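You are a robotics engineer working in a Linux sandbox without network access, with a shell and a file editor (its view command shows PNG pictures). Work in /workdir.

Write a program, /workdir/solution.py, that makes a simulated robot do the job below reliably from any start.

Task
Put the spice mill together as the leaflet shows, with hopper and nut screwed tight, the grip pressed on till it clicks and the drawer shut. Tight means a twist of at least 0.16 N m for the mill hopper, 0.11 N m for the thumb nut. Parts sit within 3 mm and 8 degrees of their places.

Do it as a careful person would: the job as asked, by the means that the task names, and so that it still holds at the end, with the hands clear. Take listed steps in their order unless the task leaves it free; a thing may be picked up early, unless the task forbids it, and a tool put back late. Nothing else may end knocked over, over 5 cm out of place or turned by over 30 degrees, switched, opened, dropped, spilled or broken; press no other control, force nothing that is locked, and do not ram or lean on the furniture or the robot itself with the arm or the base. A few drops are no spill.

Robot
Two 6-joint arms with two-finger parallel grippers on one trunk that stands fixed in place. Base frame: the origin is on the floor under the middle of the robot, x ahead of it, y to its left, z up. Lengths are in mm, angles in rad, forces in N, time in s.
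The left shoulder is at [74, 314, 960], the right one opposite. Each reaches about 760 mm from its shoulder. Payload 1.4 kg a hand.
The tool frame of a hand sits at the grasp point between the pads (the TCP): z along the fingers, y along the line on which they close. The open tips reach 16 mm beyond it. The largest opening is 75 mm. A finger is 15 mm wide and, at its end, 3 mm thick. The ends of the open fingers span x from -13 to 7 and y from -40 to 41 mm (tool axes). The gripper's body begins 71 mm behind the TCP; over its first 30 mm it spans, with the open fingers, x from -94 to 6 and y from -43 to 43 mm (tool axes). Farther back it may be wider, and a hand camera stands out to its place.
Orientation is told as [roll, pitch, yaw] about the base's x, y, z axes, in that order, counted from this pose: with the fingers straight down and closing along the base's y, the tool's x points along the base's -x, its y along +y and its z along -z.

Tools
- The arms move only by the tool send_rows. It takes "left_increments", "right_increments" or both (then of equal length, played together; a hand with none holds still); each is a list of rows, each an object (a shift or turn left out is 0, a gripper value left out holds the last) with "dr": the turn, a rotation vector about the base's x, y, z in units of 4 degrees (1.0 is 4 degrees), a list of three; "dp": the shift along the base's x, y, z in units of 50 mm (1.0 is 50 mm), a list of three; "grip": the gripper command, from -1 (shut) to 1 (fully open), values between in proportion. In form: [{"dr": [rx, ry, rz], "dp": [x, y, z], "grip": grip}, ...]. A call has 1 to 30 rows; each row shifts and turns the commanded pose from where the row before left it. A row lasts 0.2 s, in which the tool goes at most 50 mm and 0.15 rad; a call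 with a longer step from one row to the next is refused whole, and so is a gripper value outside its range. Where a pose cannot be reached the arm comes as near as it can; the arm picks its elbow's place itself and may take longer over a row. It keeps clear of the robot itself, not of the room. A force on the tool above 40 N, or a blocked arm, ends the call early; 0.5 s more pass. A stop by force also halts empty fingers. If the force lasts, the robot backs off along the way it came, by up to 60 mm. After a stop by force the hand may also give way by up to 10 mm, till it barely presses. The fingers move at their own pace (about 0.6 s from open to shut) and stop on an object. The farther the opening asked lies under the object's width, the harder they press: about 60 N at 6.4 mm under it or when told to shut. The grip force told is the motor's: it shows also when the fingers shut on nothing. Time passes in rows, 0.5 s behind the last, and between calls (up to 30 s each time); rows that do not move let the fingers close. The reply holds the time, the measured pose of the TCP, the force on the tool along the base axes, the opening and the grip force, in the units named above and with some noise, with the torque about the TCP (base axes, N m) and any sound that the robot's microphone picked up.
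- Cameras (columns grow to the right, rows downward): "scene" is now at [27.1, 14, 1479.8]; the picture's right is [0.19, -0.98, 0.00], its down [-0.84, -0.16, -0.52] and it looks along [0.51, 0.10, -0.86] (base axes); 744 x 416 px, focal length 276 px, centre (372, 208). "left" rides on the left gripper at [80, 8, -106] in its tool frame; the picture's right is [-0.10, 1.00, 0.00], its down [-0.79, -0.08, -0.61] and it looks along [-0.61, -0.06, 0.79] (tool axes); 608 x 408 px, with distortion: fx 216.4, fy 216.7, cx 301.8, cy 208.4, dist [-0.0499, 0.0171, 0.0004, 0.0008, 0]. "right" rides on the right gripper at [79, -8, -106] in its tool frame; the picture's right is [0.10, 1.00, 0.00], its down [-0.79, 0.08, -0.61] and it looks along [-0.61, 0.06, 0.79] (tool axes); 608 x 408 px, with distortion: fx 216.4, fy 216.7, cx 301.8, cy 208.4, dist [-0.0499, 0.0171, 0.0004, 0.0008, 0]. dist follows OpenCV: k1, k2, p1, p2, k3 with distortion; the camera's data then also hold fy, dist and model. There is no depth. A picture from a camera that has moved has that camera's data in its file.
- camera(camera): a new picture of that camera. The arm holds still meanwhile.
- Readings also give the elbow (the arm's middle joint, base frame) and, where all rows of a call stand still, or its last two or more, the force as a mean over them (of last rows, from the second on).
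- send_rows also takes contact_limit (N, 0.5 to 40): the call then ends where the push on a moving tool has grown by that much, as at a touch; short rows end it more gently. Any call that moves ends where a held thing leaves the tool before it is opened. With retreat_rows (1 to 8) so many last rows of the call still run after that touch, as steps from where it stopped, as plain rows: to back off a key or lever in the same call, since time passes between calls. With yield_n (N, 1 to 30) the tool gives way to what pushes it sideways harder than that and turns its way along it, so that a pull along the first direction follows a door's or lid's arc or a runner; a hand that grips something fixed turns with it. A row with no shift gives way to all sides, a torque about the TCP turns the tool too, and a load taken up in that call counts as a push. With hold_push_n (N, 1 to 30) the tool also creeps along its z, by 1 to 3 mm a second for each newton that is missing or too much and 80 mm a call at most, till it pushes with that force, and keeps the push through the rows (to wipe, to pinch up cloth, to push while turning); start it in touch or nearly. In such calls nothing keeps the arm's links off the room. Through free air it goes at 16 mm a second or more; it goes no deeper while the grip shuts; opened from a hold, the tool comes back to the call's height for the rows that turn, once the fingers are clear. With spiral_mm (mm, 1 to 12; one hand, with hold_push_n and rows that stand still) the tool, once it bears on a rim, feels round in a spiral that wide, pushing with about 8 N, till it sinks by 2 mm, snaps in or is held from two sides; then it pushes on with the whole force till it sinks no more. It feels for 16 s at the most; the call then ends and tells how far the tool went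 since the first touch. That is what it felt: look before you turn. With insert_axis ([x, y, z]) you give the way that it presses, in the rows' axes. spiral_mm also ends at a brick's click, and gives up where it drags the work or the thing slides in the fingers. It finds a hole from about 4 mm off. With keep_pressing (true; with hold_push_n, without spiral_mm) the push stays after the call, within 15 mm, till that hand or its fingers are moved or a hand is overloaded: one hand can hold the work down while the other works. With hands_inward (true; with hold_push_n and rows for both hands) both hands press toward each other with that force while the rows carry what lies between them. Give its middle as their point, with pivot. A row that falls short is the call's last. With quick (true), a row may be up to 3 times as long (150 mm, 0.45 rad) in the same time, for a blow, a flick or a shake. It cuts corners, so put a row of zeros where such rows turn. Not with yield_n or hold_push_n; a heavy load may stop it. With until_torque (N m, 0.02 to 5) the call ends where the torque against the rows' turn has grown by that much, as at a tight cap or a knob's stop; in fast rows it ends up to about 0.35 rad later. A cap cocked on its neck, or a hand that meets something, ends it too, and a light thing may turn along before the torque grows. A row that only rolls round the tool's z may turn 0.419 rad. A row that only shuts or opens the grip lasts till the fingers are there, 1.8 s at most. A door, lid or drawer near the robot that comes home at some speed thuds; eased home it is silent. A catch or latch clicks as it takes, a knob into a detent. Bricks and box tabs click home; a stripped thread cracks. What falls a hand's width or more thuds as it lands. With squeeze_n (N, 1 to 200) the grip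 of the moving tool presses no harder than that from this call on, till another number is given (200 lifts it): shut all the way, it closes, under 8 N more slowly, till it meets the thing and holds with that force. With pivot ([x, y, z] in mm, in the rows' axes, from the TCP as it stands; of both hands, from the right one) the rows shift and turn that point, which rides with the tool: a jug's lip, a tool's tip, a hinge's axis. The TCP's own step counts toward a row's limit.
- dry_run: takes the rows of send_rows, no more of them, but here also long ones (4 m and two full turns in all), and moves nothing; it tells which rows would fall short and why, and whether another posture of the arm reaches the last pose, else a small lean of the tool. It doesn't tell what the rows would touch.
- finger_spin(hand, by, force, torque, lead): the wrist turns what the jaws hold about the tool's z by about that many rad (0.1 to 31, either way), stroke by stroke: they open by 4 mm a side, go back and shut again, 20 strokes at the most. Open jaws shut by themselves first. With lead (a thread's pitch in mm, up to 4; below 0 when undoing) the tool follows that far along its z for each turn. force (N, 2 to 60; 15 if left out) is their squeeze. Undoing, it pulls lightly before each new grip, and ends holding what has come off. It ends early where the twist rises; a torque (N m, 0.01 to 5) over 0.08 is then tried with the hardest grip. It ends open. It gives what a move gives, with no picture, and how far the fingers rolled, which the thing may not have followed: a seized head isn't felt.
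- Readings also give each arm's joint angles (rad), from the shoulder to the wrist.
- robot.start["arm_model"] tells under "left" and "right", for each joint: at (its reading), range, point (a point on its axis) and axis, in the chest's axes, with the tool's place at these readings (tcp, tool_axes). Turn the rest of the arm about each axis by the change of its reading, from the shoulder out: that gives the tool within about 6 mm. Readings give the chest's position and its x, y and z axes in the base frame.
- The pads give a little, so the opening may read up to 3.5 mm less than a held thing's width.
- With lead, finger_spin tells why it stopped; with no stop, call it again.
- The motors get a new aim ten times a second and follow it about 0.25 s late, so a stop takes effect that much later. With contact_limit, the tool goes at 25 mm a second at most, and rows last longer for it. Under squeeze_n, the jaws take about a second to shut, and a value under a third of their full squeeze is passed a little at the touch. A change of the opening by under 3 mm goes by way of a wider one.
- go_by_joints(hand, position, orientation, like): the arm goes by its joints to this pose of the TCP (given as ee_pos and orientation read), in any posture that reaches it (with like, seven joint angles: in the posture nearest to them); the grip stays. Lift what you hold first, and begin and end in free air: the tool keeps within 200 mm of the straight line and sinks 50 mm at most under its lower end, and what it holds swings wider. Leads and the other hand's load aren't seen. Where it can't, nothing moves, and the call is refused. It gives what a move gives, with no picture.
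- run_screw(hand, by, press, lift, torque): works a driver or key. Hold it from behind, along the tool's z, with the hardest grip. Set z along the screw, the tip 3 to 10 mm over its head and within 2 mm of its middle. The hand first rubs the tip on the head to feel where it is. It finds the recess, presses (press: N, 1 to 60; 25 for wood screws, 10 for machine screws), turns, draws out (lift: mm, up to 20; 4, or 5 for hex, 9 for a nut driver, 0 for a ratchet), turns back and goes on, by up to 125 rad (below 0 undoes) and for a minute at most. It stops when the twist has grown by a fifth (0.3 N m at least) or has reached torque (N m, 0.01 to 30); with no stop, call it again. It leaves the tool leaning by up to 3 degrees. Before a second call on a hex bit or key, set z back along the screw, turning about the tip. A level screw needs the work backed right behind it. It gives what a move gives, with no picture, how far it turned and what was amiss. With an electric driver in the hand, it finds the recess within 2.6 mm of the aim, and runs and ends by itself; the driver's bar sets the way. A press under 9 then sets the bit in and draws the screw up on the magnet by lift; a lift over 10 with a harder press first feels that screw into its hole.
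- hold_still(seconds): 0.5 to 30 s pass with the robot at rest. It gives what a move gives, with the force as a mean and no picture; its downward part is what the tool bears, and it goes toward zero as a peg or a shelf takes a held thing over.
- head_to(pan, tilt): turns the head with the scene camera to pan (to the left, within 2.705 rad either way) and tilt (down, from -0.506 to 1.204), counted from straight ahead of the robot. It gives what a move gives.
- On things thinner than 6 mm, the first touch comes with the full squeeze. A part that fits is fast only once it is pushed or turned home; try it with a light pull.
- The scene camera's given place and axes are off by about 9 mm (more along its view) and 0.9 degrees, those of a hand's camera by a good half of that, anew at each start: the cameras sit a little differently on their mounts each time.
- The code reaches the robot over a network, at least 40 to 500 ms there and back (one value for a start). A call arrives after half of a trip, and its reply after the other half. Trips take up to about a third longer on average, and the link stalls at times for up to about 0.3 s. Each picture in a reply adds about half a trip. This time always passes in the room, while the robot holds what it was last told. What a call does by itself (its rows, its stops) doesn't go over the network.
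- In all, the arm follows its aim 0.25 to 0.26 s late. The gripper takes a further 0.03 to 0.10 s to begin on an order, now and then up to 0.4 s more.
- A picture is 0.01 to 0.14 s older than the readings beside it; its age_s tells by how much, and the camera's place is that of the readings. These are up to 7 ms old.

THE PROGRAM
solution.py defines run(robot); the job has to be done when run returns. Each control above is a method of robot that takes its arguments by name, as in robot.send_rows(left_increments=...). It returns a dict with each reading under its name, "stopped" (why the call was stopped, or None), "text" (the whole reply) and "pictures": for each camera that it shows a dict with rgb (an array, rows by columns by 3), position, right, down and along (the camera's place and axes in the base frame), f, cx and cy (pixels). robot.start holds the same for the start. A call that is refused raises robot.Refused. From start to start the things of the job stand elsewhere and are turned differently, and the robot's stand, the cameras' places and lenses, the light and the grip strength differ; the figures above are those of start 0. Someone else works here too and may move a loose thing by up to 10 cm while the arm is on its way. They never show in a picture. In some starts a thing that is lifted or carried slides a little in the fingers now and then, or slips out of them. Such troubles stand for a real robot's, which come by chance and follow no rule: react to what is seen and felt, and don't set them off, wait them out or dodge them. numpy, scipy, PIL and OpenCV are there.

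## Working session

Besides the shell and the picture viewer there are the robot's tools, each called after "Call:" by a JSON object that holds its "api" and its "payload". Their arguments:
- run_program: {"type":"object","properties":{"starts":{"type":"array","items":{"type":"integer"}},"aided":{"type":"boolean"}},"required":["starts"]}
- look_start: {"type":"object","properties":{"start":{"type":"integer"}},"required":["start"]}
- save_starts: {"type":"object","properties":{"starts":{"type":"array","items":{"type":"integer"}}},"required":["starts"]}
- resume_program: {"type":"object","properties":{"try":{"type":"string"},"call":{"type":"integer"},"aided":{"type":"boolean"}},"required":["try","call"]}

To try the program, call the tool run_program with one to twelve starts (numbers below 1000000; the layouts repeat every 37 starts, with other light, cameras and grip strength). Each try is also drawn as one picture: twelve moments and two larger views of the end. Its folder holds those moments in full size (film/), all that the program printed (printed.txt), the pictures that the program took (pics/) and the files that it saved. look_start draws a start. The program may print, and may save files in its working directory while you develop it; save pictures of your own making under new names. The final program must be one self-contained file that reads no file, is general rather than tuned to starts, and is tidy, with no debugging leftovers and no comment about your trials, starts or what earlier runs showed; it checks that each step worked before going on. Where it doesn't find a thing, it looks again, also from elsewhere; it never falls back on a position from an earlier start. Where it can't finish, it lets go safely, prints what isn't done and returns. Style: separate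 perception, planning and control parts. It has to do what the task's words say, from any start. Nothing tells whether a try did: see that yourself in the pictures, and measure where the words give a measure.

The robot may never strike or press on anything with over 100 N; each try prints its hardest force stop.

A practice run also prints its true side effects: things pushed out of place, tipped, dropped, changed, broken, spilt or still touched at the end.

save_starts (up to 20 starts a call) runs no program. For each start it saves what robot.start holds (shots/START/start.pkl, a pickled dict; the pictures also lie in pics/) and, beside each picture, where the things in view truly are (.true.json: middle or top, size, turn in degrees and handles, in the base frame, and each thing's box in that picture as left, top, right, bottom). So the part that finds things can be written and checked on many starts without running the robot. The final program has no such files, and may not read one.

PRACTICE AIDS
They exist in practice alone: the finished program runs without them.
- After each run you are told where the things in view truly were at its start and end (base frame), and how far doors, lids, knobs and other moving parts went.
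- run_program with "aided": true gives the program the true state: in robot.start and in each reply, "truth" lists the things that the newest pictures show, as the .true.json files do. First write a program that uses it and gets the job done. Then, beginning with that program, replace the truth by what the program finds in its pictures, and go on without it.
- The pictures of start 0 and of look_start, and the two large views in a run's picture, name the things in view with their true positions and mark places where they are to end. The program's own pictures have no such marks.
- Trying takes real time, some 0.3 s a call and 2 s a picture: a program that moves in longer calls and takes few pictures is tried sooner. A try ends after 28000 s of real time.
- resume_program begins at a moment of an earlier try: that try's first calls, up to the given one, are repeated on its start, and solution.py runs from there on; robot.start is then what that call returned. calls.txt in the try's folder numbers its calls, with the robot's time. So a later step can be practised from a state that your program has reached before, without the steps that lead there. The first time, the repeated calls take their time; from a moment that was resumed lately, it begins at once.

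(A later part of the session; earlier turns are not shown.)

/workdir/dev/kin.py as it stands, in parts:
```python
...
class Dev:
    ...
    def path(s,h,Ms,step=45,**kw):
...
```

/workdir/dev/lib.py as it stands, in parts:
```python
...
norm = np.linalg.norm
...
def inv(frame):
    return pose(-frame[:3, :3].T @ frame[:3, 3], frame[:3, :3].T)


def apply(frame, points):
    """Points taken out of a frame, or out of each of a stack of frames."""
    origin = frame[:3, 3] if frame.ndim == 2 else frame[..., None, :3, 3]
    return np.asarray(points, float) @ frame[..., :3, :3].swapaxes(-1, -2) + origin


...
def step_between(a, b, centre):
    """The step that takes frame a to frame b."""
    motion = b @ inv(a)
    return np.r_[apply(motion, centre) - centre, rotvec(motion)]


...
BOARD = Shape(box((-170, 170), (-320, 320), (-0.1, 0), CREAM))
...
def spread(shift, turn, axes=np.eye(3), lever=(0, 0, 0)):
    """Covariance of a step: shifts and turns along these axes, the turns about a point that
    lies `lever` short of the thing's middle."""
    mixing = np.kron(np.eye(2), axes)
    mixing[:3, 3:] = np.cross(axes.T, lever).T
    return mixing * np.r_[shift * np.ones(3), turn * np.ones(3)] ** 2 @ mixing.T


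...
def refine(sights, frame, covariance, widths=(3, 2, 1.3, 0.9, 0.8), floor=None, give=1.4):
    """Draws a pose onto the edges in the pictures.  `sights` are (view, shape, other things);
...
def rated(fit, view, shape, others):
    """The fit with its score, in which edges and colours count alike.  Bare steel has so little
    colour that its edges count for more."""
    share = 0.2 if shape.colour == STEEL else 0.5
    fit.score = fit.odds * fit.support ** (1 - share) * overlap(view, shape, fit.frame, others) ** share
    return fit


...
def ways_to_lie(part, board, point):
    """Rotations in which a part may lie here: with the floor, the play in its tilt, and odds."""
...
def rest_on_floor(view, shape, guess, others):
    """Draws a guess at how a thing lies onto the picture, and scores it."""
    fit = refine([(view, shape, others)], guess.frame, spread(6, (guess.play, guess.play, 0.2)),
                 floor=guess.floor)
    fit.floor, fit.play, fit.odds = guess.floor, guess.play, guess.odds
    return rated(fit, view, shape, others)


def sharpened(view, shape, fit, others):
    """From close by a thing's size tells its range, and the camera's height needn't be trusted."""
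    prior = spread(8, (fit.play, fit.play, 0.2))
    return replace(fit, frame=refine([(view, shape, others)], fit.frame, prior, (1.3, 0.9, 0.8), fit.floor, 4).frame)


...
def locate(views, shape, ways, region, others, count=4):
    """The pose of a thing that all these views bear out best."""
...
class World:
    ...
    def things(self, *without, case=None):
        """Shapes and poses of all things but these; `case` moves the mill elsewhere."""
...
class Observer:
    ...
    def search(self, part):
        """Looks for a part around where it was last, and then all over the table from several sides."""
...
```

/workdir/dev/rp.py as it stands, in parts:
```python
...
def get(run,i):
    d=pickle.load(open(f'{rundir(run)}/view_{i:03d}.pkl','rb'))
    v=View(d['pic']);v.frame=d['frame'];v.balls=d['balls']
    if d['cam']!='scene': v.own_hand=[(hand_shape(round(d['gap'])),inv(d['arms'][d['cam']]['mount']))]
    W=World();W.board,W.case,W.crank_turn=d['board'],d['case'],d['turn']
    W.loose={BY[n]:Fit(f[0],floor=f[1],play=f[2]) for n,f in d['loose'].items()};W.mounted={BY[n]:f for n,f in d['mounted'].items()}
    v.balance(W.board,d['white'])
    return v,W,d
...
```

```bash
cd /workdir; cat src/p3_perception.py
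```

```text
# ======================================================================================
# Perception
# ======================================================================================

# Each material's colour relative to the board: log brightness, redness and blueness,
# then the spread of these three.
PALETTE = {
    CREAM: (-0.05, 0.00, 0.00, 0.20, 0.025, 0.030),
    SLATE: (-0.33, -0.015, 0.03, 0.20, 0.025, 0.030),
    BLACK: (-1.55, -0.01, 0.06, 0.36, 0.040, 0.055),
    REDWOOD: (-1.15, 0.50, -0.25, 0.33, 0.070, 0.075),
    BEECH: (-0.70, 0.22, -0.34, 0.33, 0.050, 0.085),
    BRASS: (-1.05, 0.26, -1.00, 0.45, 0.085, 0.300),
    RED: (-1.10, 0.95, -0.07, 0.30, 0.190, 0.060),
    IRON: (-1.00, 0.01, -0.015, 0.28, 0.028, 0.038),
    STEEL: (-0.55, 0.02, -0.01, 0.20, 0.032, 0.038),
}


def colour_features(rgb, white):
    logs = np.log(rgb / white + 0.03)
    return np.stack([logs.mean(-1), logs[..., 0] - logs[..., 1], logs[..., 2] - logs[..., 1]], -1)


def camera_frame(picture):
    axes = np.array([picture["right"], picture["down"], picture["along"]], float).T
    return pose(picture["position"], Rotation.from_matrix(axes).as_matrix())


class View:
    """A picture, the pose it was taken from, and the parts of the robot that stand in it."""

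    def __init__(self, picture):
        self.rgb = np.asarray(picture["rgb"], np.float32)
        self.given = self.frame = camera_frame(picture)
        self.focal = np.array([picture["f"], picture.get("fy", picture["f"])])
        self.centre = np.array([picture["cx"], picture["cy"]])
        self.lens = np.array(picture.get("dist", np.zeros(5)), float)
        self.own_hand, self.balls = [], np.zeros((0, 4))
        self.white = self.likeness = self.plain = None

    def seen_from(self, frame):
        other = copy.copy(self)
        other.frame = frame
        return other

    def project(self, points):
        """Pixels of points in the camera's frame."""
        x, y = np.moveaxis(points[..., :2] / np.maximum(points[..., 2:], 1e-3), -1, 0)
        k1, k2, p1, p2, _ = self.lens
        r = x * x + y * y
        gain = 1 + r * (k1 + k2 * r)
        return self.centre + self.focal * np.stack([x * gain + 2 * p1 * x * y + p2 * (r + 2 * x * x),
                                                    y * gain + 2 * p2 * x * y + p1 * (r + 2 * y * y)], -1)

    def rays(self, pixels):
        matrix = np.array([[self.focal[0], 0, self.centre[0]], [0, self.focal[1], self.centre[1]], Z])
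        flat = cv2.undistortPoints(pixels.reshape(-1, 1, 2).astype(float), matrix, self.lens)[:, 0]
        return unit(np.c_[flat, np.ones(len(flat))])

    def inside(self, pixels, border=3):
        return ((pixels > border) & (pixels < np.array(self.rgb.shape[1::-1]) - 1 - border)).all(-1)

    def cast(self, things, rays):
        back = inv(self.frame)
        return cast([(shape, back @ frame) for shape, frame in things] + self.own_hand, rays)

    def open_to(self, points, others):
        """Which points, in the camera's frame, are in the picture with nothing before them."""
        seen = self.inside(self.project(points))
        rays, ranges = unit(points[seen]), norm(points[seen], axis=-1)
        clear = self.cast(others, rays)[0] > ranges
        for *centre, radius in self.balls:
            along = rays @ centre
            clear &= (np.dot(centre, centre) - along ** 2 > radius ** 2) | (along < 0) | (along > ranges)
        seen[seen] = clear
        return seen

    def free_for(self, shape, points, others):
        """Which points are open to view and not before something of this shape's colours."""
        flat = points.reshape(-1, 3)
        behind = np.isin(self.cast(others, unit(flat))[2], shape.materials)
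        return (self.open_to(flat, others) & ~behind).reshape(points.shape[:-1])

    @staticmethod
    def sample(image, pixels, method=cv2.INTER_LINEAR):
        grid = pixels.astype(np.float32).reshape(len(pixels), -1, 2)
        values = cv2.remap(image, grid, None, method, borderMode=cv2.BORDER_REPLICATE)
        return values.reshape(pixels.shape[:-1] + image.shape[2:])

    def balance(self, board, usual=None):
        """Takes the board as white, and rates every pixel's likeness to each material."""
        grid = np.mgrid[-160:161:10, -310:311:10, 0:1].reshape(3, -1).T
        points = apply(inv(self.frame) @ board, grid)
        pixels = self.project(points[self.open_to(points, [])])
        self.white = usual
        if len(pixels) > 150 or usual is None:
            colours = self.sample(self.rgb, pixels) if len(pixels) else self.rgb.reshape(-1, 3)
            ranked = colours[np.argsort(colours.sum(1))]
            self.white = np.median(ranked[len(ranked) * 6 // 10:], axis=0)
        features = colour_features(cv2.GaussianBlur(self.rgb, (0, 0), 0.6), self.white)
        odds = np.full((len(PALETTE) + 1,) + features.shape[:2], 0.3, np.float32)
        for material, row in PALETTE.items():
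            mean, spread = np.float32(row).reshape(2, 3)
            odds[material] = (1 + (((features - mean) / spread) ** 2).sum(-1) / 5) ** -4 / spread.prod()
        self.likeness = like = odds / odds.max(0)
        like[BLACK], like[IRON] = np.maximum(like[[BLACK, IRON]], 0.45 * like[[IRON, BLACK]])
        like[BRASS] = np.maximum(like[BRASS], 0.35 * like[BEECH])
        self.plain = like[[CREAM, SLATE, STEEL]].max(0)


def spread(shift, turn, axes=np.eye(3), lever=(0, 0, 0)):
    """Covariance of a step: shifts and turns along these axes, the turns about a point that
    lies `lever` short of the thing's middle."""
    mixing = np.kron(np.eye(2), axes)
    mixing[:3, 3:] = np.cross(axes.T, lever).T
    return mixing * np.r_[shift * np.ones(3), turn * np.ones(3)] ** 2 @ mixing.T


def apparent(material, facing, rays):
    """The red lacquer shows no colour of its own where it is seen at a flat angle."""
    return np.where((material == RED) & (abs((facing * rays).sum(-1)) < 0.3), UNKNOWN, material)


def outline(view, shape, frame, others):
    """Visible edge points of a thing: places in the camera's frame, pixels, normals in the
    picture, and the materials on both sides."""
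    relative = inv(view.frame) @ frame
    pixel = norm(apply(relative, shape.middle)) / view.focal[0]
    spacing = max(2.5 * pixel, shape.radius / 25)
    edges = [edge for solid in shape.solids for edge in solid.edges(inv(relative)[:3, 3], spacing)]
    points = apply(relative, np.vstack([edge[0] for edge in edges]))
    tangents = np.vstack([edge[1] for edge in edges]) @ relative[:3, :3].T
    things = [(shape, frame)] + others
    seen = view.open_to(points - 0.4 * unit(points), things)
    points, pixels = points[seen], view.project(points[seen])
    if not len(points):
        return points, pixels, pixels, np.zeros((2, 0), int)
    normals = unit(view.project(points + 0.1 * tangents[seen]) - pixels)[:, ::-1] * [1, -1]
    rays = view.rays(np.vstack([pixels - 0.8 * normals, pixels + 0.8 * normals]))
    depth, facing, material, owner, rays = (side.reshape(2, -1, *side.shape[1:])
                                            for side in (*view.cast(things, rays), rays))
    depth = np.minimum(depth, 1e6)
    real = ((material[0] != material[1]) | ((facing[0] * facing[1]).sum(1) < 0.8)
            | (abs(depth[0] - depth[1]) > 4 + 3 * pixel)) & (owner == 0).any(0)
    real &= ~((owner > 0) & (depth < norm(points, axis=1) + 1)).any(0)
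    real &= (owner[0] == owner[1]) | (material[0] != material[1])
    return points[real], pixels[real], normals[real], apparent(material, facing, rays)[:, real]


def edge_peaks(view, pixels, normals, materials, reach):
    """Along each normal: where the picture has edges, and how well each suits the materials."""
    steps = np.arange(-reach - 3, reach + 3.01, 0.5)
    line = pixels[:, None] + steps[:, None] * normals[:, None]
    aside = normals[:, None, ::-1] * [1, -1]
    profile = sum(view.sample(view.rgb, line + k * aside, cv2.INTER_CUBIC) for k in (-1, 0, 1)) / 3
    profile = ndimage.gaussian_filter1d(profile, 1.0, axis=1)
    slope = norm(profile[:, 2:] - profile[:, :-2], axis=2) / np.sqrt(3)
    before, here, after = slope[:, 3:-5], slope[:, 4:-4], slope[:, 5:-3]
    strength = (here / (0.04 * profile[:, 5:-5].mean(2) + 2.5)) ** 2
    weight = np.where((here > before) & (here >= after), strength / (1 + strength), 0)
    weight *= np.minimum(1, 2 * here / (here.max(1, keepdims=True) + 1e-6))
    width, height = np.array(view.rgb.shape[1::-1]) - 1
    columns, rows = np.moveaxis(np.clip(line.round().astype(int), 0, [width, height]), -1, 0)
    for material, part in zip(materials, (np.s_[:, 1:-9], np.s_[:, 9:-1])):
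        like = view.likeness[material[:, None], rows, columns][part]
        weight *= np.where(material[:, None] == UNKNOWN, 1, 0.3 + 0.7 * like)
    finer = 0.25 * (before - after) / np.minimum(before - 2 * here + after, -1e-6)
    return steps[5:-5] + np.clip(finer, -0.5, 0.5), weight


@dataclass
class Fit:
    """A thing's pose; `support` is the share of its edges that the pictures bear out."""
    frame: np.ndarray
    support: float = 0.0
    information: np.ndarray = None
    score: float = 0.0
    floor: float = None
    play: float = 0.0
    odds: float = 1.0


def refine(sights, frame, covariance, widths=(3, 2, 1.3, 0.9, 0.8), floor=None, give=1.4):
    """Draws a pose onto the edges in the pictures.  `sights` are (view, shape, other things);
    the pose keeps to its prior covariance and, if given, within about `give` of the floor height."""
    start, prior, body = frame, np.linalg.inv(covariance + 1e-9 * np.eye(6)), sights[0][1]
    support, information = 0.0, np.zeros((6, 6))
    for width in widths:
        middle, found = apply(frame, body.middle), []
        for view, shape, others in sights:
            points, pixels, normals, materials = outline(view, shape, frame, others)
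            if len(points):
                slope = np.stack([((view.project(points + 0.01 * axis) - pixels) * normals).sum(1)
                                  for axis in view.frame[:3, :3]], 1) / 0.01
                found.append((np.c_[slope, np.cross(apply(view.frame, points) - middle, slope)],
                              *edge_peaks(view, pixels, normals, materials, int(2.5 * width + 1.5))))
        if sum(len(rows) for rows, _, _ in found) < 8:
            return Fit(frame, 0.0, np.zeros((6, 6)))
        rows, offsets, weights = (np.vstack(column) for column in zip(*found))
        held, pull = prior.copy(), -prior @ step_between(start, frame, apply(start, body.middle))
        if floor is not None:
            held[2, 2] += give ** -2
            pull[2] += give ** -2 * (floor - apply(frame, body.corners)[:, 2].min())
        step = np.zeros(6)
        for _ in range(6):
            near = weights * np.exp(-0.5 * ((offsets - (rows @ step)[:, None]) / width) ** 2)
            total = near.sum(1) + 1e-9
            trust = total / (total + 0.12)
            weighted = rows.T * trust / (3 * width ** 2)
            information = weighted @ rows
            step = np.linalg.solve(information + held, weighted @ ((near * offsets).sum(1) / total) + pull)
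        frame, support = stepped(frame, step, middle), trust.mean()
    return Fit(frame, support, information)


class Window:
    """A small upright picture cut out around a point, to be matched with drawings of a thing."""
    HALF, SLIDE = 20, 13

    def __init__(self, view, shape, point, others, slide=SLIDE):
        self.view, self.shape, self.slide = view, shape, slide
        self.point = apply(inv(view.frame), point)
        self.cell = shape.radius / (self.HALF - 3)
        axes = rot(swing(Z, unit(self.point)))
        down, right = np.mgrid[-self.HALF - slide:self.HALF + slide + 1,
                               -self.HALF - slide:self.HALF + slide + 1] * self.cell
        self.grid = self.point + right[..., None] * axes[:, 0] + down[..., None] * axes[:, 1]
        pixels = view.project(self.grid)
        self.like = {m: view.sample(view.likeness[m], pixels) for m in shape.materials}
        self.clear = view.free_for(shape, self.grid, others).astype(np.float32)
        foreign = 1 - view.sample(view.plain, pixels)
        self.any = np.max([*self.like.values(), 0.5 * foreign], axis=0) * self.clear

    def match(self, frame):
        """Overlap of the thing's drawing with its colours, and the pose slid to the best one."""
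        size, inner = 2 * self.HALF + 1, slice(self.slide, self.slide + 2 * self.HALF + 1)
        rays = unit(self.grid[inner, inner].reshape(-1, 3))
        _, facing, material, _ = cast([(self.shape, inv(self.view.frame) @ frame)], rays)
        drawn = apparent(material, facing, rays).reshape(size, size)
        body = (material > 0).astype(np.float32).reshape(size, size)
        band = cv2.dilate(body, np.ones((7, 7), np.uint8)) - body

        def summed(image, mask):
            return cv2.matchTemplate(image, mask.astype(np.float32), cv2.TM_CCORR)

        inside = sum(summed(like * self.clear, drawn == m) for m, like in self.like.items())
        area = 0.8 * summed(self.clear, drawn > 0) + 0.2 * (drawn > 0).sum()
        shares = inside / (area + summed(self.any, band) + 1)
        row, column = np.unravel_index(shares.argmax(), shares.shape)
        ray = unit(self.view.frame[:3, :3] @ self.grid[row + self.HALF, column + self.HALF])
        return shares[row, column], ray


def overlap(view, shape, frame, others, slide=1):
    """How well the picture's colours bear out a thing at this pose."""
    return max(Window(view, shape, apply(frame, shape.middle), others, slide).match(frame)[0], 0)


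def rated(fit, view, shape, others):
    """The fit with its score, in which edges and colours count alike.  Bare steel has so little
    colour that its edges count for more."""
    share = 0.2 if shape.colour == STEEL else 0.5
    fit.score = fit.odds * fit.support ** (1 - share) * overlap(view, shape, fit.frame, others) ** share
    return fit


def right_way_up(view, part, fit, others):
    """A tube has the same outline both ways up, so its inner edges have to decide."""
    if part not in (ring, hopper):
        return fit
    reverse = refine([(view, part.shape, others)], fit.frame @ pose(2 * part.shape.middle, about(0, np.pi)),
                     spread(1, 0.01), (2, 1.3, 0.9, 0.8))
    return replace(fit, frame=reverse.frame) if reverse.support > max(fit.support + 0.045, 0.6) else fit


def standing(shape, rotation, eye, ray, floor):
    """The pose with this rotation that stands on the floor and has its middle on the ray."""
    height = floor + ((shape.middle - shape.corners) @ rotation[2]).max()
    return pose(eye + ray * (height - eye[2]) / min(ray[2], -0.05) - rotation @ shape.middle, rotation)


def board_edge(board, point):
    """How far a point lies outside the board's nearest edge, and that edge's outward direction."""
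    local = apply(inv(board), point)[:2]
    beyond = abs(local) - BOARD.high[:2]
    axis = beyond.argmax()
    return beyond[axis], board[:3, axis] * np.sign(local[axis])


def ways_to_lie(part, board, point):
    """Rotations in which a part may lie here: with the floor, the play in its tilt, and odds."""
    beyond, outward = board_edge(board, point)
    yaws = np.arange(24) * np.pi / 12
    upright = [np.eye(3)] if part.is_round else list(about(2, yaws))
    floor = BOARD_TOP if beyond < 0 else TABLE_TOP
    ways = [(rotation, floor, 0.004, 1.0) for rotation in upright]
    if part is spindle:
        in_block = norm((point - (board @ BLOCK_ON_BOARD)[:3, 3])[:2]) < 60
        ways = [(np.eye(3), floor + BLOCK_FLOOR, 0.03, 1.0 if in_block else 0.85)]
    for roll in part.rolls:
        headings = yaws[:1] if part.is_round and roll == HEAD else yaws[::2]
        ways += [(about(2, yaw) @ about(0, roll), floor, 0.04, 0.9) for yaw in headings]
    if -8 < beyond < part.shape.radius and part is not spindle:
        tilts = (0.2, 0.45, 0.75) + part.rolls[:part.is_round] if part is not drawer else (0.18,)
        ways += [(rot(tilt * np.cross(Z, outward)) @ rotation, TABLE_TOP, 0.12, 0.96)
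                 for tilt in tilts for rotation in upright]
        ways += [(rotation, TABLE_TOP + BOARD_TOP - floor, 0.004, 0.98) for rotation in upright]
    return ways


def blobs(view, shape, region, others, count):
    """Places in a region (frame, lowest and highest x and y) where the thing's main colour
    gathers in about the thing's size."""
    frame, low, high = region
    cell, height = max(3.0, shape.radius / 8), shape.middle[2] - 3
    grid = np.mgrid[low[0]:high[0]:cell, low[1]:high[1]:cell, height:height + 1][..., 0]
    grid = apply(frame, np.moveaxis(grid, 0, -1))
    points = apply(inv(view.frame), grid)
    clear, pixels = view.free_for(shape, points, others), view.project(points)
    like = view.sample(view.likeness[shape.colour], pixels) * clear
    size = 0.4 * np.prod(shape.high - shape.low) ** (1 / 3) / cell
    gathered = ndimage.gaussian_filter(like, size) - ndimage.gaussian_filter(like, 2.5 * size)
    peaks = (gathered == ndimage.maximum_filter(gathered, int(2 * size) + 1)) & clear
    peaks &= gathered > max(0.03, 0.2 * gathered.max())
    return grid[peaks][np.argsort(-gathered[peaks])[:count]]


def rest_on_floor(view, shape, guess, others):
    """Draws a guess at how a thing lies onto the picture, and scores it."""
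    fit = refine([(view, shape, others)], guess.frame, spread(6, (guess.play, guess.play, 0.2)),
                 floor=guess.floor)
    fit.floor, fit.play, fit.odds = guess.floor, guess.play, guess.odds
    return rated(fit, view, shape, others)


def sharpened(view, shape, fit, others):
    """From close by a thing's size tells its range, and the camera's height needn't be trusted."""
    prior = spread(8, (fit.play, fit.play, 0.2))
    return replace(fit, frame=refine([(view, shape, others)], fit.frame, prior, (1.3, 0.9, 0.8), fit.floor, 4).frame)


def detect(view, shape, ways, region, others, count):
    """Searches a region for a thing; `ways(point)` says how it may lie there."""
    eye, guesses = view.frame[:3, 3], []
    for point in blobs(view, shape, region, others, count):
        window, ray, here = Window(view, shape, point, others), unit(point - eye), []
        for rotation, floor, play, odds in ways(point):
            value, slid = window.match(standing(shape, rotation, eye, ray, floor))
            here.append(Fit(standing(shape, rotation, eye, slid, floor), score=value * odds,
                            floor=floor, play=play, odds=odds))
        here.sort(key=lambda guess: -guess.score)
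        guesses += here[:5] + [guess for guess in here[5:] if guess.odds == 1][:1]
    least = 0.72 * max((guess.score for guess in guesses), default=0)
    return [rest_on_floor(view, shape, guess, others) for guess in guesses if guess.score > least]


def visibility(view, shape, frame, others):
    """The share of a thing that is open to view."""
    return view.open_to(apply(inv(view.frame) @ frame, shape.skin(shape.radius / 2)), others).mean()


def locate(views, shape, ways, region, others, count=4):
    """The pose of a thing that all these views bear out best."""
    found = [fit for view in views for fit in detect(view, shape, ways, region, others, count)
             if within(region, apply(fit.frame, shape.middle))]
    distinct = []
    for fit in sorted(found, key=lambda fit: -fit.score):
        if len(distinct) < 7 and not any(alike(shape, fit.frame, other.frame) for other in distinct):
            distinct.append(fit)
    return max((confirmed(views, shape, fit, others) for fit in distinct),
               key=lambda fit: fit.score, default=Fit(None))


def within(region, point):
    frame, low, high = region
    local = apply(inv(frame), point)[:2]
    return (local > low - 15).all() and (local < high + 15).all()


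def alike(shape, a, b):
    middles = apply(np.array([a, b]), shape.middle[None])[:, 0]
    spin = 0 if len(shape.solids) == 1 else angle_between(a[:3, 0], b[:3, 0])
    return norm(middles[0] - middles[1]) < 6 and max(angle_between(a[:3, 2], b[:3, 2]), spin) < 0.15


def confirmed(views, shape, guess, others):
    """The guess as the best-placed view has it, with the mean score of all that can see it."""
    middle = apply(guess.frame, shape.middle)
    weights = np.array([visibility(view, shape, guess.frame, others) ** 2 * view.focal[0]
                        / norm(middle - view.frame[:3, 3]) for view in views])
    order = [index for index in np.argsort(-weights)[:3] if weights[index] > 0.1]
    if not order:
        return Fit(None)
    best = rest_on_floor(views[order[0]], shape, guess, others)
    scores = [best.score]
    for view in (views[index] for index in order[1:]):
        fit = refine([(view, shape, others)], best.frame, spread(2, 0.02), (2, 1.3, 0.9))
        scores.append(best.odds * rated(fit, view, shape, others).score)
    best.score = np.average(scores, weights=weights[order])
    return best


def track(view, shape, frame, covariance, others, slide=Window.SLIDE):
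    """Finds a thing whose pose is known to within a wide covariance."""
    middle, eye = apply(frame, shape.middle), view.frame[:3, 3]
    window = Window(view, shape, middle, others, slide)
    turns = np.linalg.cholesky(covariance[3:, 3:] + 1e-12 * np.eye(3)).T
    ray = unit(middle - eye)
    steps = [np.r_[ray * np.sqrt(ray @ covariance[:3, :3] @ ray), 0, 0, 0]]
    steps += [np.r_[0, 0, 0, turn] for turn in turns if norm(turn) > 0.03]
    guesses = []
    for step in [np.zeros(6)] + [size * step for step in steps for size in (-1.3, 1.3)]:
        guess = stepped(frame, step, middle)
        value, slid = window.match(guess)
        guesses.append((value, shifted(guess, (slid - ray) * norm(middle + step[:3] - eye))))
    guesses.sort(key=lambda guess: -guess[0])
    fits = [refine([(view, shape, others)], guess, covariance, (4, 3, 3, 2, 1.3, 0.9, 0.8))
            for _, guess in guesses[:3]]
    return max((rated(fit, view, shape, others) for fit in fits), key=lambda fit: fit.score)


def best_of(view, shape, frames, priors, others, count=2):
    """Tries many poses as they are, and refines the best; `priors(frame)` is their covariance."""
    tried = [rated(refine([(view, shape, others)], frame, np.zeros((6, 6)), (1.5,)), view, shape, others)
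             for frame in frames]
    tried.sort(key=lambda fit: -fit.score * fit.support)
    fits = [rated(refine([(view, shape, others)], fit.frame, priors(fit.frame), (2, 1.3, 0.9, 0.8)),
                  view, shape, others) for fit in tried[:count]]
    return max(fits, key=lambda fit: fit.score * fit.support)


def find_fingers(views, gaps, mount):
    """The pose of the fingers in the camera's frame, from pictures with several openings."""
    cuff = [(Shape(box((-110, 20), (-80, 80), (-90, -41), BLACK)), np.eye(4))]
    sights = [(view.seen_from(mount), fingers(gap), cuff) for view, gap in zip(views, gaps)]
    for view, _, _ in sights:
        view.own_hand = []
    fit = refine(sights, np.eye(4), spread((4, 5, 6), 0.004), (7, 6, 5, 4, 3, 2, 1.5, 1, 0.8))
    return Sighting(sights[0][0], sights[0][1], fit)


class Sighting:
    """A fit as the camera has it, with the weight that it deserves in the calibration."""

    def __init__(self, view, shape, fit, wobble=(0.7, 0.002)):
        self.given, self.middle, self.support = view.given, shape.middle, fit.support
        self.seen = inv(view.frame) @ fit.frame
        axes = np.kron(np.eye(2), view.frame[:3, :3])
        sharp = axes.T @ fit.information @ axes
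        blur = spread(*wobble, lever=apply(self.seen, shape.middle))
        values, vectors = np.linalg.eigh(sharp @ np.linalg.inv(np.eye(6) + blur @ sharp))
        self.root = np.sqrt(np.maximum(values, 0))[:, None] * vectors.T

    def misfit(self, expected):
        return self.root @ step_between(expected, self.seen, apply(self.seen, self.middle))


class Calibration:
    """Finds joint errors, camera mounts and the places of case and board that best explain
    all sightings of them."""
    MOUNT, NECK, PLACE = [4, 5, 6] + [0.005] * 3, [7] * 3 + [0.012] * 3, [30, 30, 0.05]

    def __init__(self, arms, case, board):
        self.arms, self.first = arms, {"case": case, "board": board}
        self.places, self.head = dict(self.first), np.eye(4)
        self.sightings = []
        self.scale = np.concatenate([Kinematics.SPREAD, self.MOUNT] * 2 + [self.NECK] + [self.PLACE] * 2)
        self.values = np.zeros(len(self.scale))

    def add(self, camera, thing, sighting):
        self.sightings.append((camera, thing, sighting))

    def adopt(self, values):
        blocks = iter(np.split(values * self.scale, np.cumsum([10, 6, 10, 6, 6, 3])))
        for arm in self.arms.values():
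            arm.errors, step = next(blocks), next(blocks)
            arm.mount = stepped(arm.given_mount, step, arm.given_mount[:3, 3])
        self.head = stepped(np.eye(4), next(blocks), np.zeros(3))
        for (thing, frame), (x, y, yaw) in zip(self.first.items(), blocks):
            self.places[thing] = shifted(frame, [x, y, 0]) @ spun(yaw)

    def camera(self, name, given):
        """Where a camera truly is."""
        if name not in self.arms:
            return given @ self.head
        arm = self.arms[name]
        return arm.true_pose(given @ inv(arm.given_mount)) @ arm.mount

    def misfits(self, values):
        self.adopt(values)
        return np.concatenate([values] + [
            sighting.misfit(inv(self.arms[camera].mount) if thing == "fingers"
                            else inv(self.camera(camera, sighting.given)) @ self.places[thing])
            for camera, thing, sighting in self.sightings])

    def solve(self, rounds=3):
        """Gauss-Newton steps in which sightings that disagree with the rest count for less."""
        count = len(self.values)
        for index in range(rounds):
            misfits = self.misfits(self.values)
            slopes = np.array([self.misfits(self.values + 1e-4 * nudge) - misfits
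                               for nudge in np.eye(count)]).T / 1e-4
            step, weights = np.zeros(count), np.ones(len(misfits))
            for _ in range(6):
                step = np.linalg.lstsq(slopes * weights[:, None], -misfits * weights, rcond=None)[0]
                left = ((misfits + slopes @ step)[count:].reshape(-1, 6) ** 2).sum(1)
                weights[count:] = np.repeat((1 + left / 15) ** -0.5, 6)
            self.values = self.values + step
        return norm(self.misfits(self.values)[count:].reshape(-1, 6), axis=1)


def find_board(view):
    """The board is the bright rectangle of known size on the table."""
    cell = 4.0
    grid = np.moveaxis(np.mgrid[40:900:cell, -750:850:cell, BOARD_TOP:BOARD_TOP + 1][..., 0], 0, -1)
    bright = np.log(view.sample(view.rgb.mean(2), view.project(apply(inv(view.frame), grid))) + 10)
    slopes = np.array(np.gradient(ndimage.gaussian_filter(bright, 1.5)))
    slopes /= norm(slopes, axis=0) + 0.01
    offsets = np.moveaxis(np.mgrid[-100:101, -100:101, 0:1][..., 0], 0, -1) * cell
    rotations, votes = about(2, np.radians(np.arange(-30, 31, 1.5))), []
    for rotation in rotations:
        inside = (abs(offsets @ rotation)[..., :2] < BOARD.high[:2]).all(-1).astype(float)
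        votes.append(sum(cv2.filter2D(slope, -1, kernel, borderType=cv2.BORDER_CONSTANT)
                         for slope, kernel in zip(slopes, np.gradient(inside))))
    peaks, fits = np.array(votes) == ndimage.maximum_filter(votes, 5), []
    for turn, row, column in np.argwhere(peaks)[np.argsort(-np.array(votes)[peaks])[:10]]:
        guess = pose(grid[row, column], rotations[turn])
        view.balance(guess)
        fits.append(refine([(view, BOARD, [])], guess, spread(10, 0.015), (4, 3, 2, 1.3, 0.9)))
    best = max(fits, key=lambda fit: fit.support)
    view.balance(best.frame)
    return best


def levelled(frame, height=BOARD_TOP):
    return pose([*frame[:2, 3], height], about(2, heading(frame[:3, 0])))
```

View /workdir/v/a.png

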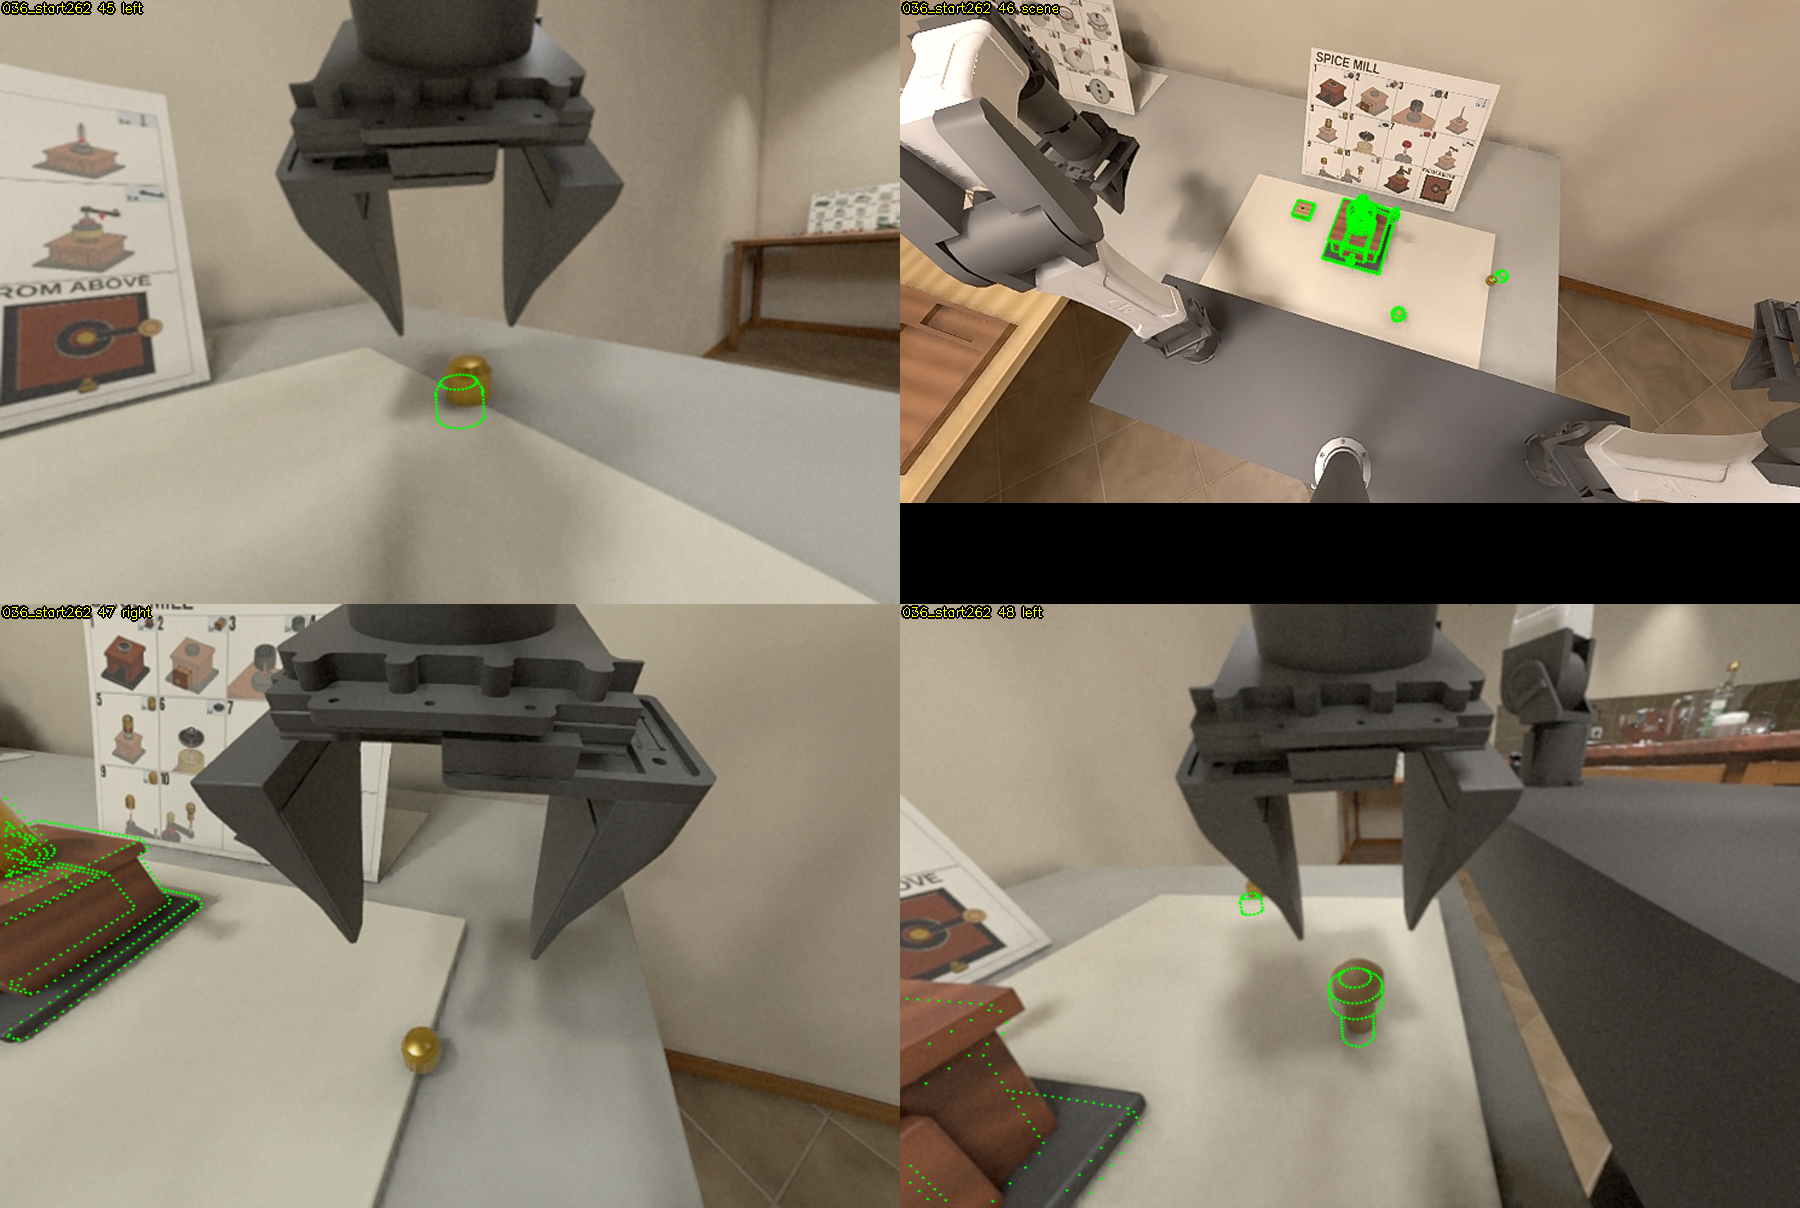

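```bash
cd /workdir/dev; cat > /tmp/q.py <<'E'
import sys;sys.path.insert(0,'/workdir/dev')
from rp import *
v,W,d=get('036_start262',45);p=nut;O=W.things(p);k=W.loose[p];k.odds=1
def sh(t,f): print(t,'%.2f (%.2f)'%(f.score,f.support),apply(f.frame,p.shape.middle).round(1),'floor',f.floor,'range',norm(apply(f.frame,p.shape.middle)-v.frame[:3,3]).round())
print(v.frame[:3,3],d['truth']['thumb nut']['centre'])
sh('known',k)
f=rest_on_floor(v,p.shape,k,O);sh('close',f)
g=sharpened(v,p.shape,f,O);sh(' sharp',rated(g,v,p.shape,O))
m=apply(inv(W.board)@k.frame,p.shape.middle)[:2]
r=locate([v],p.shape,lambda pt:ways_to_lie(p,W.board,pt),(W.board,m-12,m+12),O,2);sh('rival',r)
g=sharpened(v,p.shape,r,O);sh(' sharp',rated(g,v,p.shape,O))
for give in (4,8,20):
  for s in (f,r):
    g=refine([(v,p.shape,O)],s.frame,spread(15,(0.004,0.004,0.2)),(3,2,1.3,0.9,0.8),s.floor,give);sh(' give %d'%give,rated(g,v,p.shape,O))
b=refine([(v,BOARD,W.things())],W.board,spread(8,0.01),(6,5,4,3,2,1.3,0.9));print(b.support,step_between(W.board,b.frame,k.frame[:3,3]))
E
python3 /tmp/q.py; grep calibrated ../runs/036_start262/log.txt; grep -h ' close \| RIVAL ' ../runs/03[3-6]_*/log.txt | grep -v old | python3 -c "
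import sys,re,numpy as np
E=[]
for l in sys.stdin:
    m=re.search(r'(close|RIVAL) (.*?) (\d\.\d\d) .*err \[(.*?)\]',l)
    if m and float(m[3])>0.55 and m[1]=='close': E.append([float(x) for x in m[4].split()])
E=np.array(E);print(len(E),np.percentile(np.linalg.norm(E[:,:2],axis=1),[50,75,90,95,99]))"
```

```text
[ 277.47 -129.76  835.59] [390.0, -218.0, 762.0]
known 0.00 (0.00) [ 401.4 -221.3  762.4] floor 752.0 range 171.0
close 0.62 (0.58) [ 405.3 -230.5  763.5] floor 752.0 range 178.0
 sharp 0.63 (0.58) [ 406.4 -231.3  763.1] floor 752.0 range 179.0
rival 0.70 (0.67) [ 418.4 -243.   763.7] floor 752.0 range 195.0
 sharp 0.71 (0.67) [ 415.8 -240.5  765.1] floor 752.0 range 191.0
 give 4 0.85 (0.82) [ 401.2 -227.6  771.5] floor None range 170.0
 give 4 0.85 (0.82) [ 401.4 -227.7  771.5] floor None range 170.0
 give 8 0.84 (0.81) [ 400.7 -227.2  771.8] floor None range 170.0
 give 8 0.85 (0.82) [ 401.  -227.4  771.7] floor None range 170.0
 give 20 0.85 (0.82) [ 400.6 -227.1  771.9] floor None range 169.0
 give 20 0.85 (0.82) [ 400.8 -227.3  771.8] floor None range 170.0
0.8573421972605283 [-0.15 -7.01  8.88 -0.01  0.    0.  ]
1   78s c33 #10 calibrated max misfit 3.1 mean 1.8 case [413.5 102.  752. ] err [9.5 0.  0.4]
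576 [2.889618   4.64946212 6.73683157 8.86115095 9.92058993]
```

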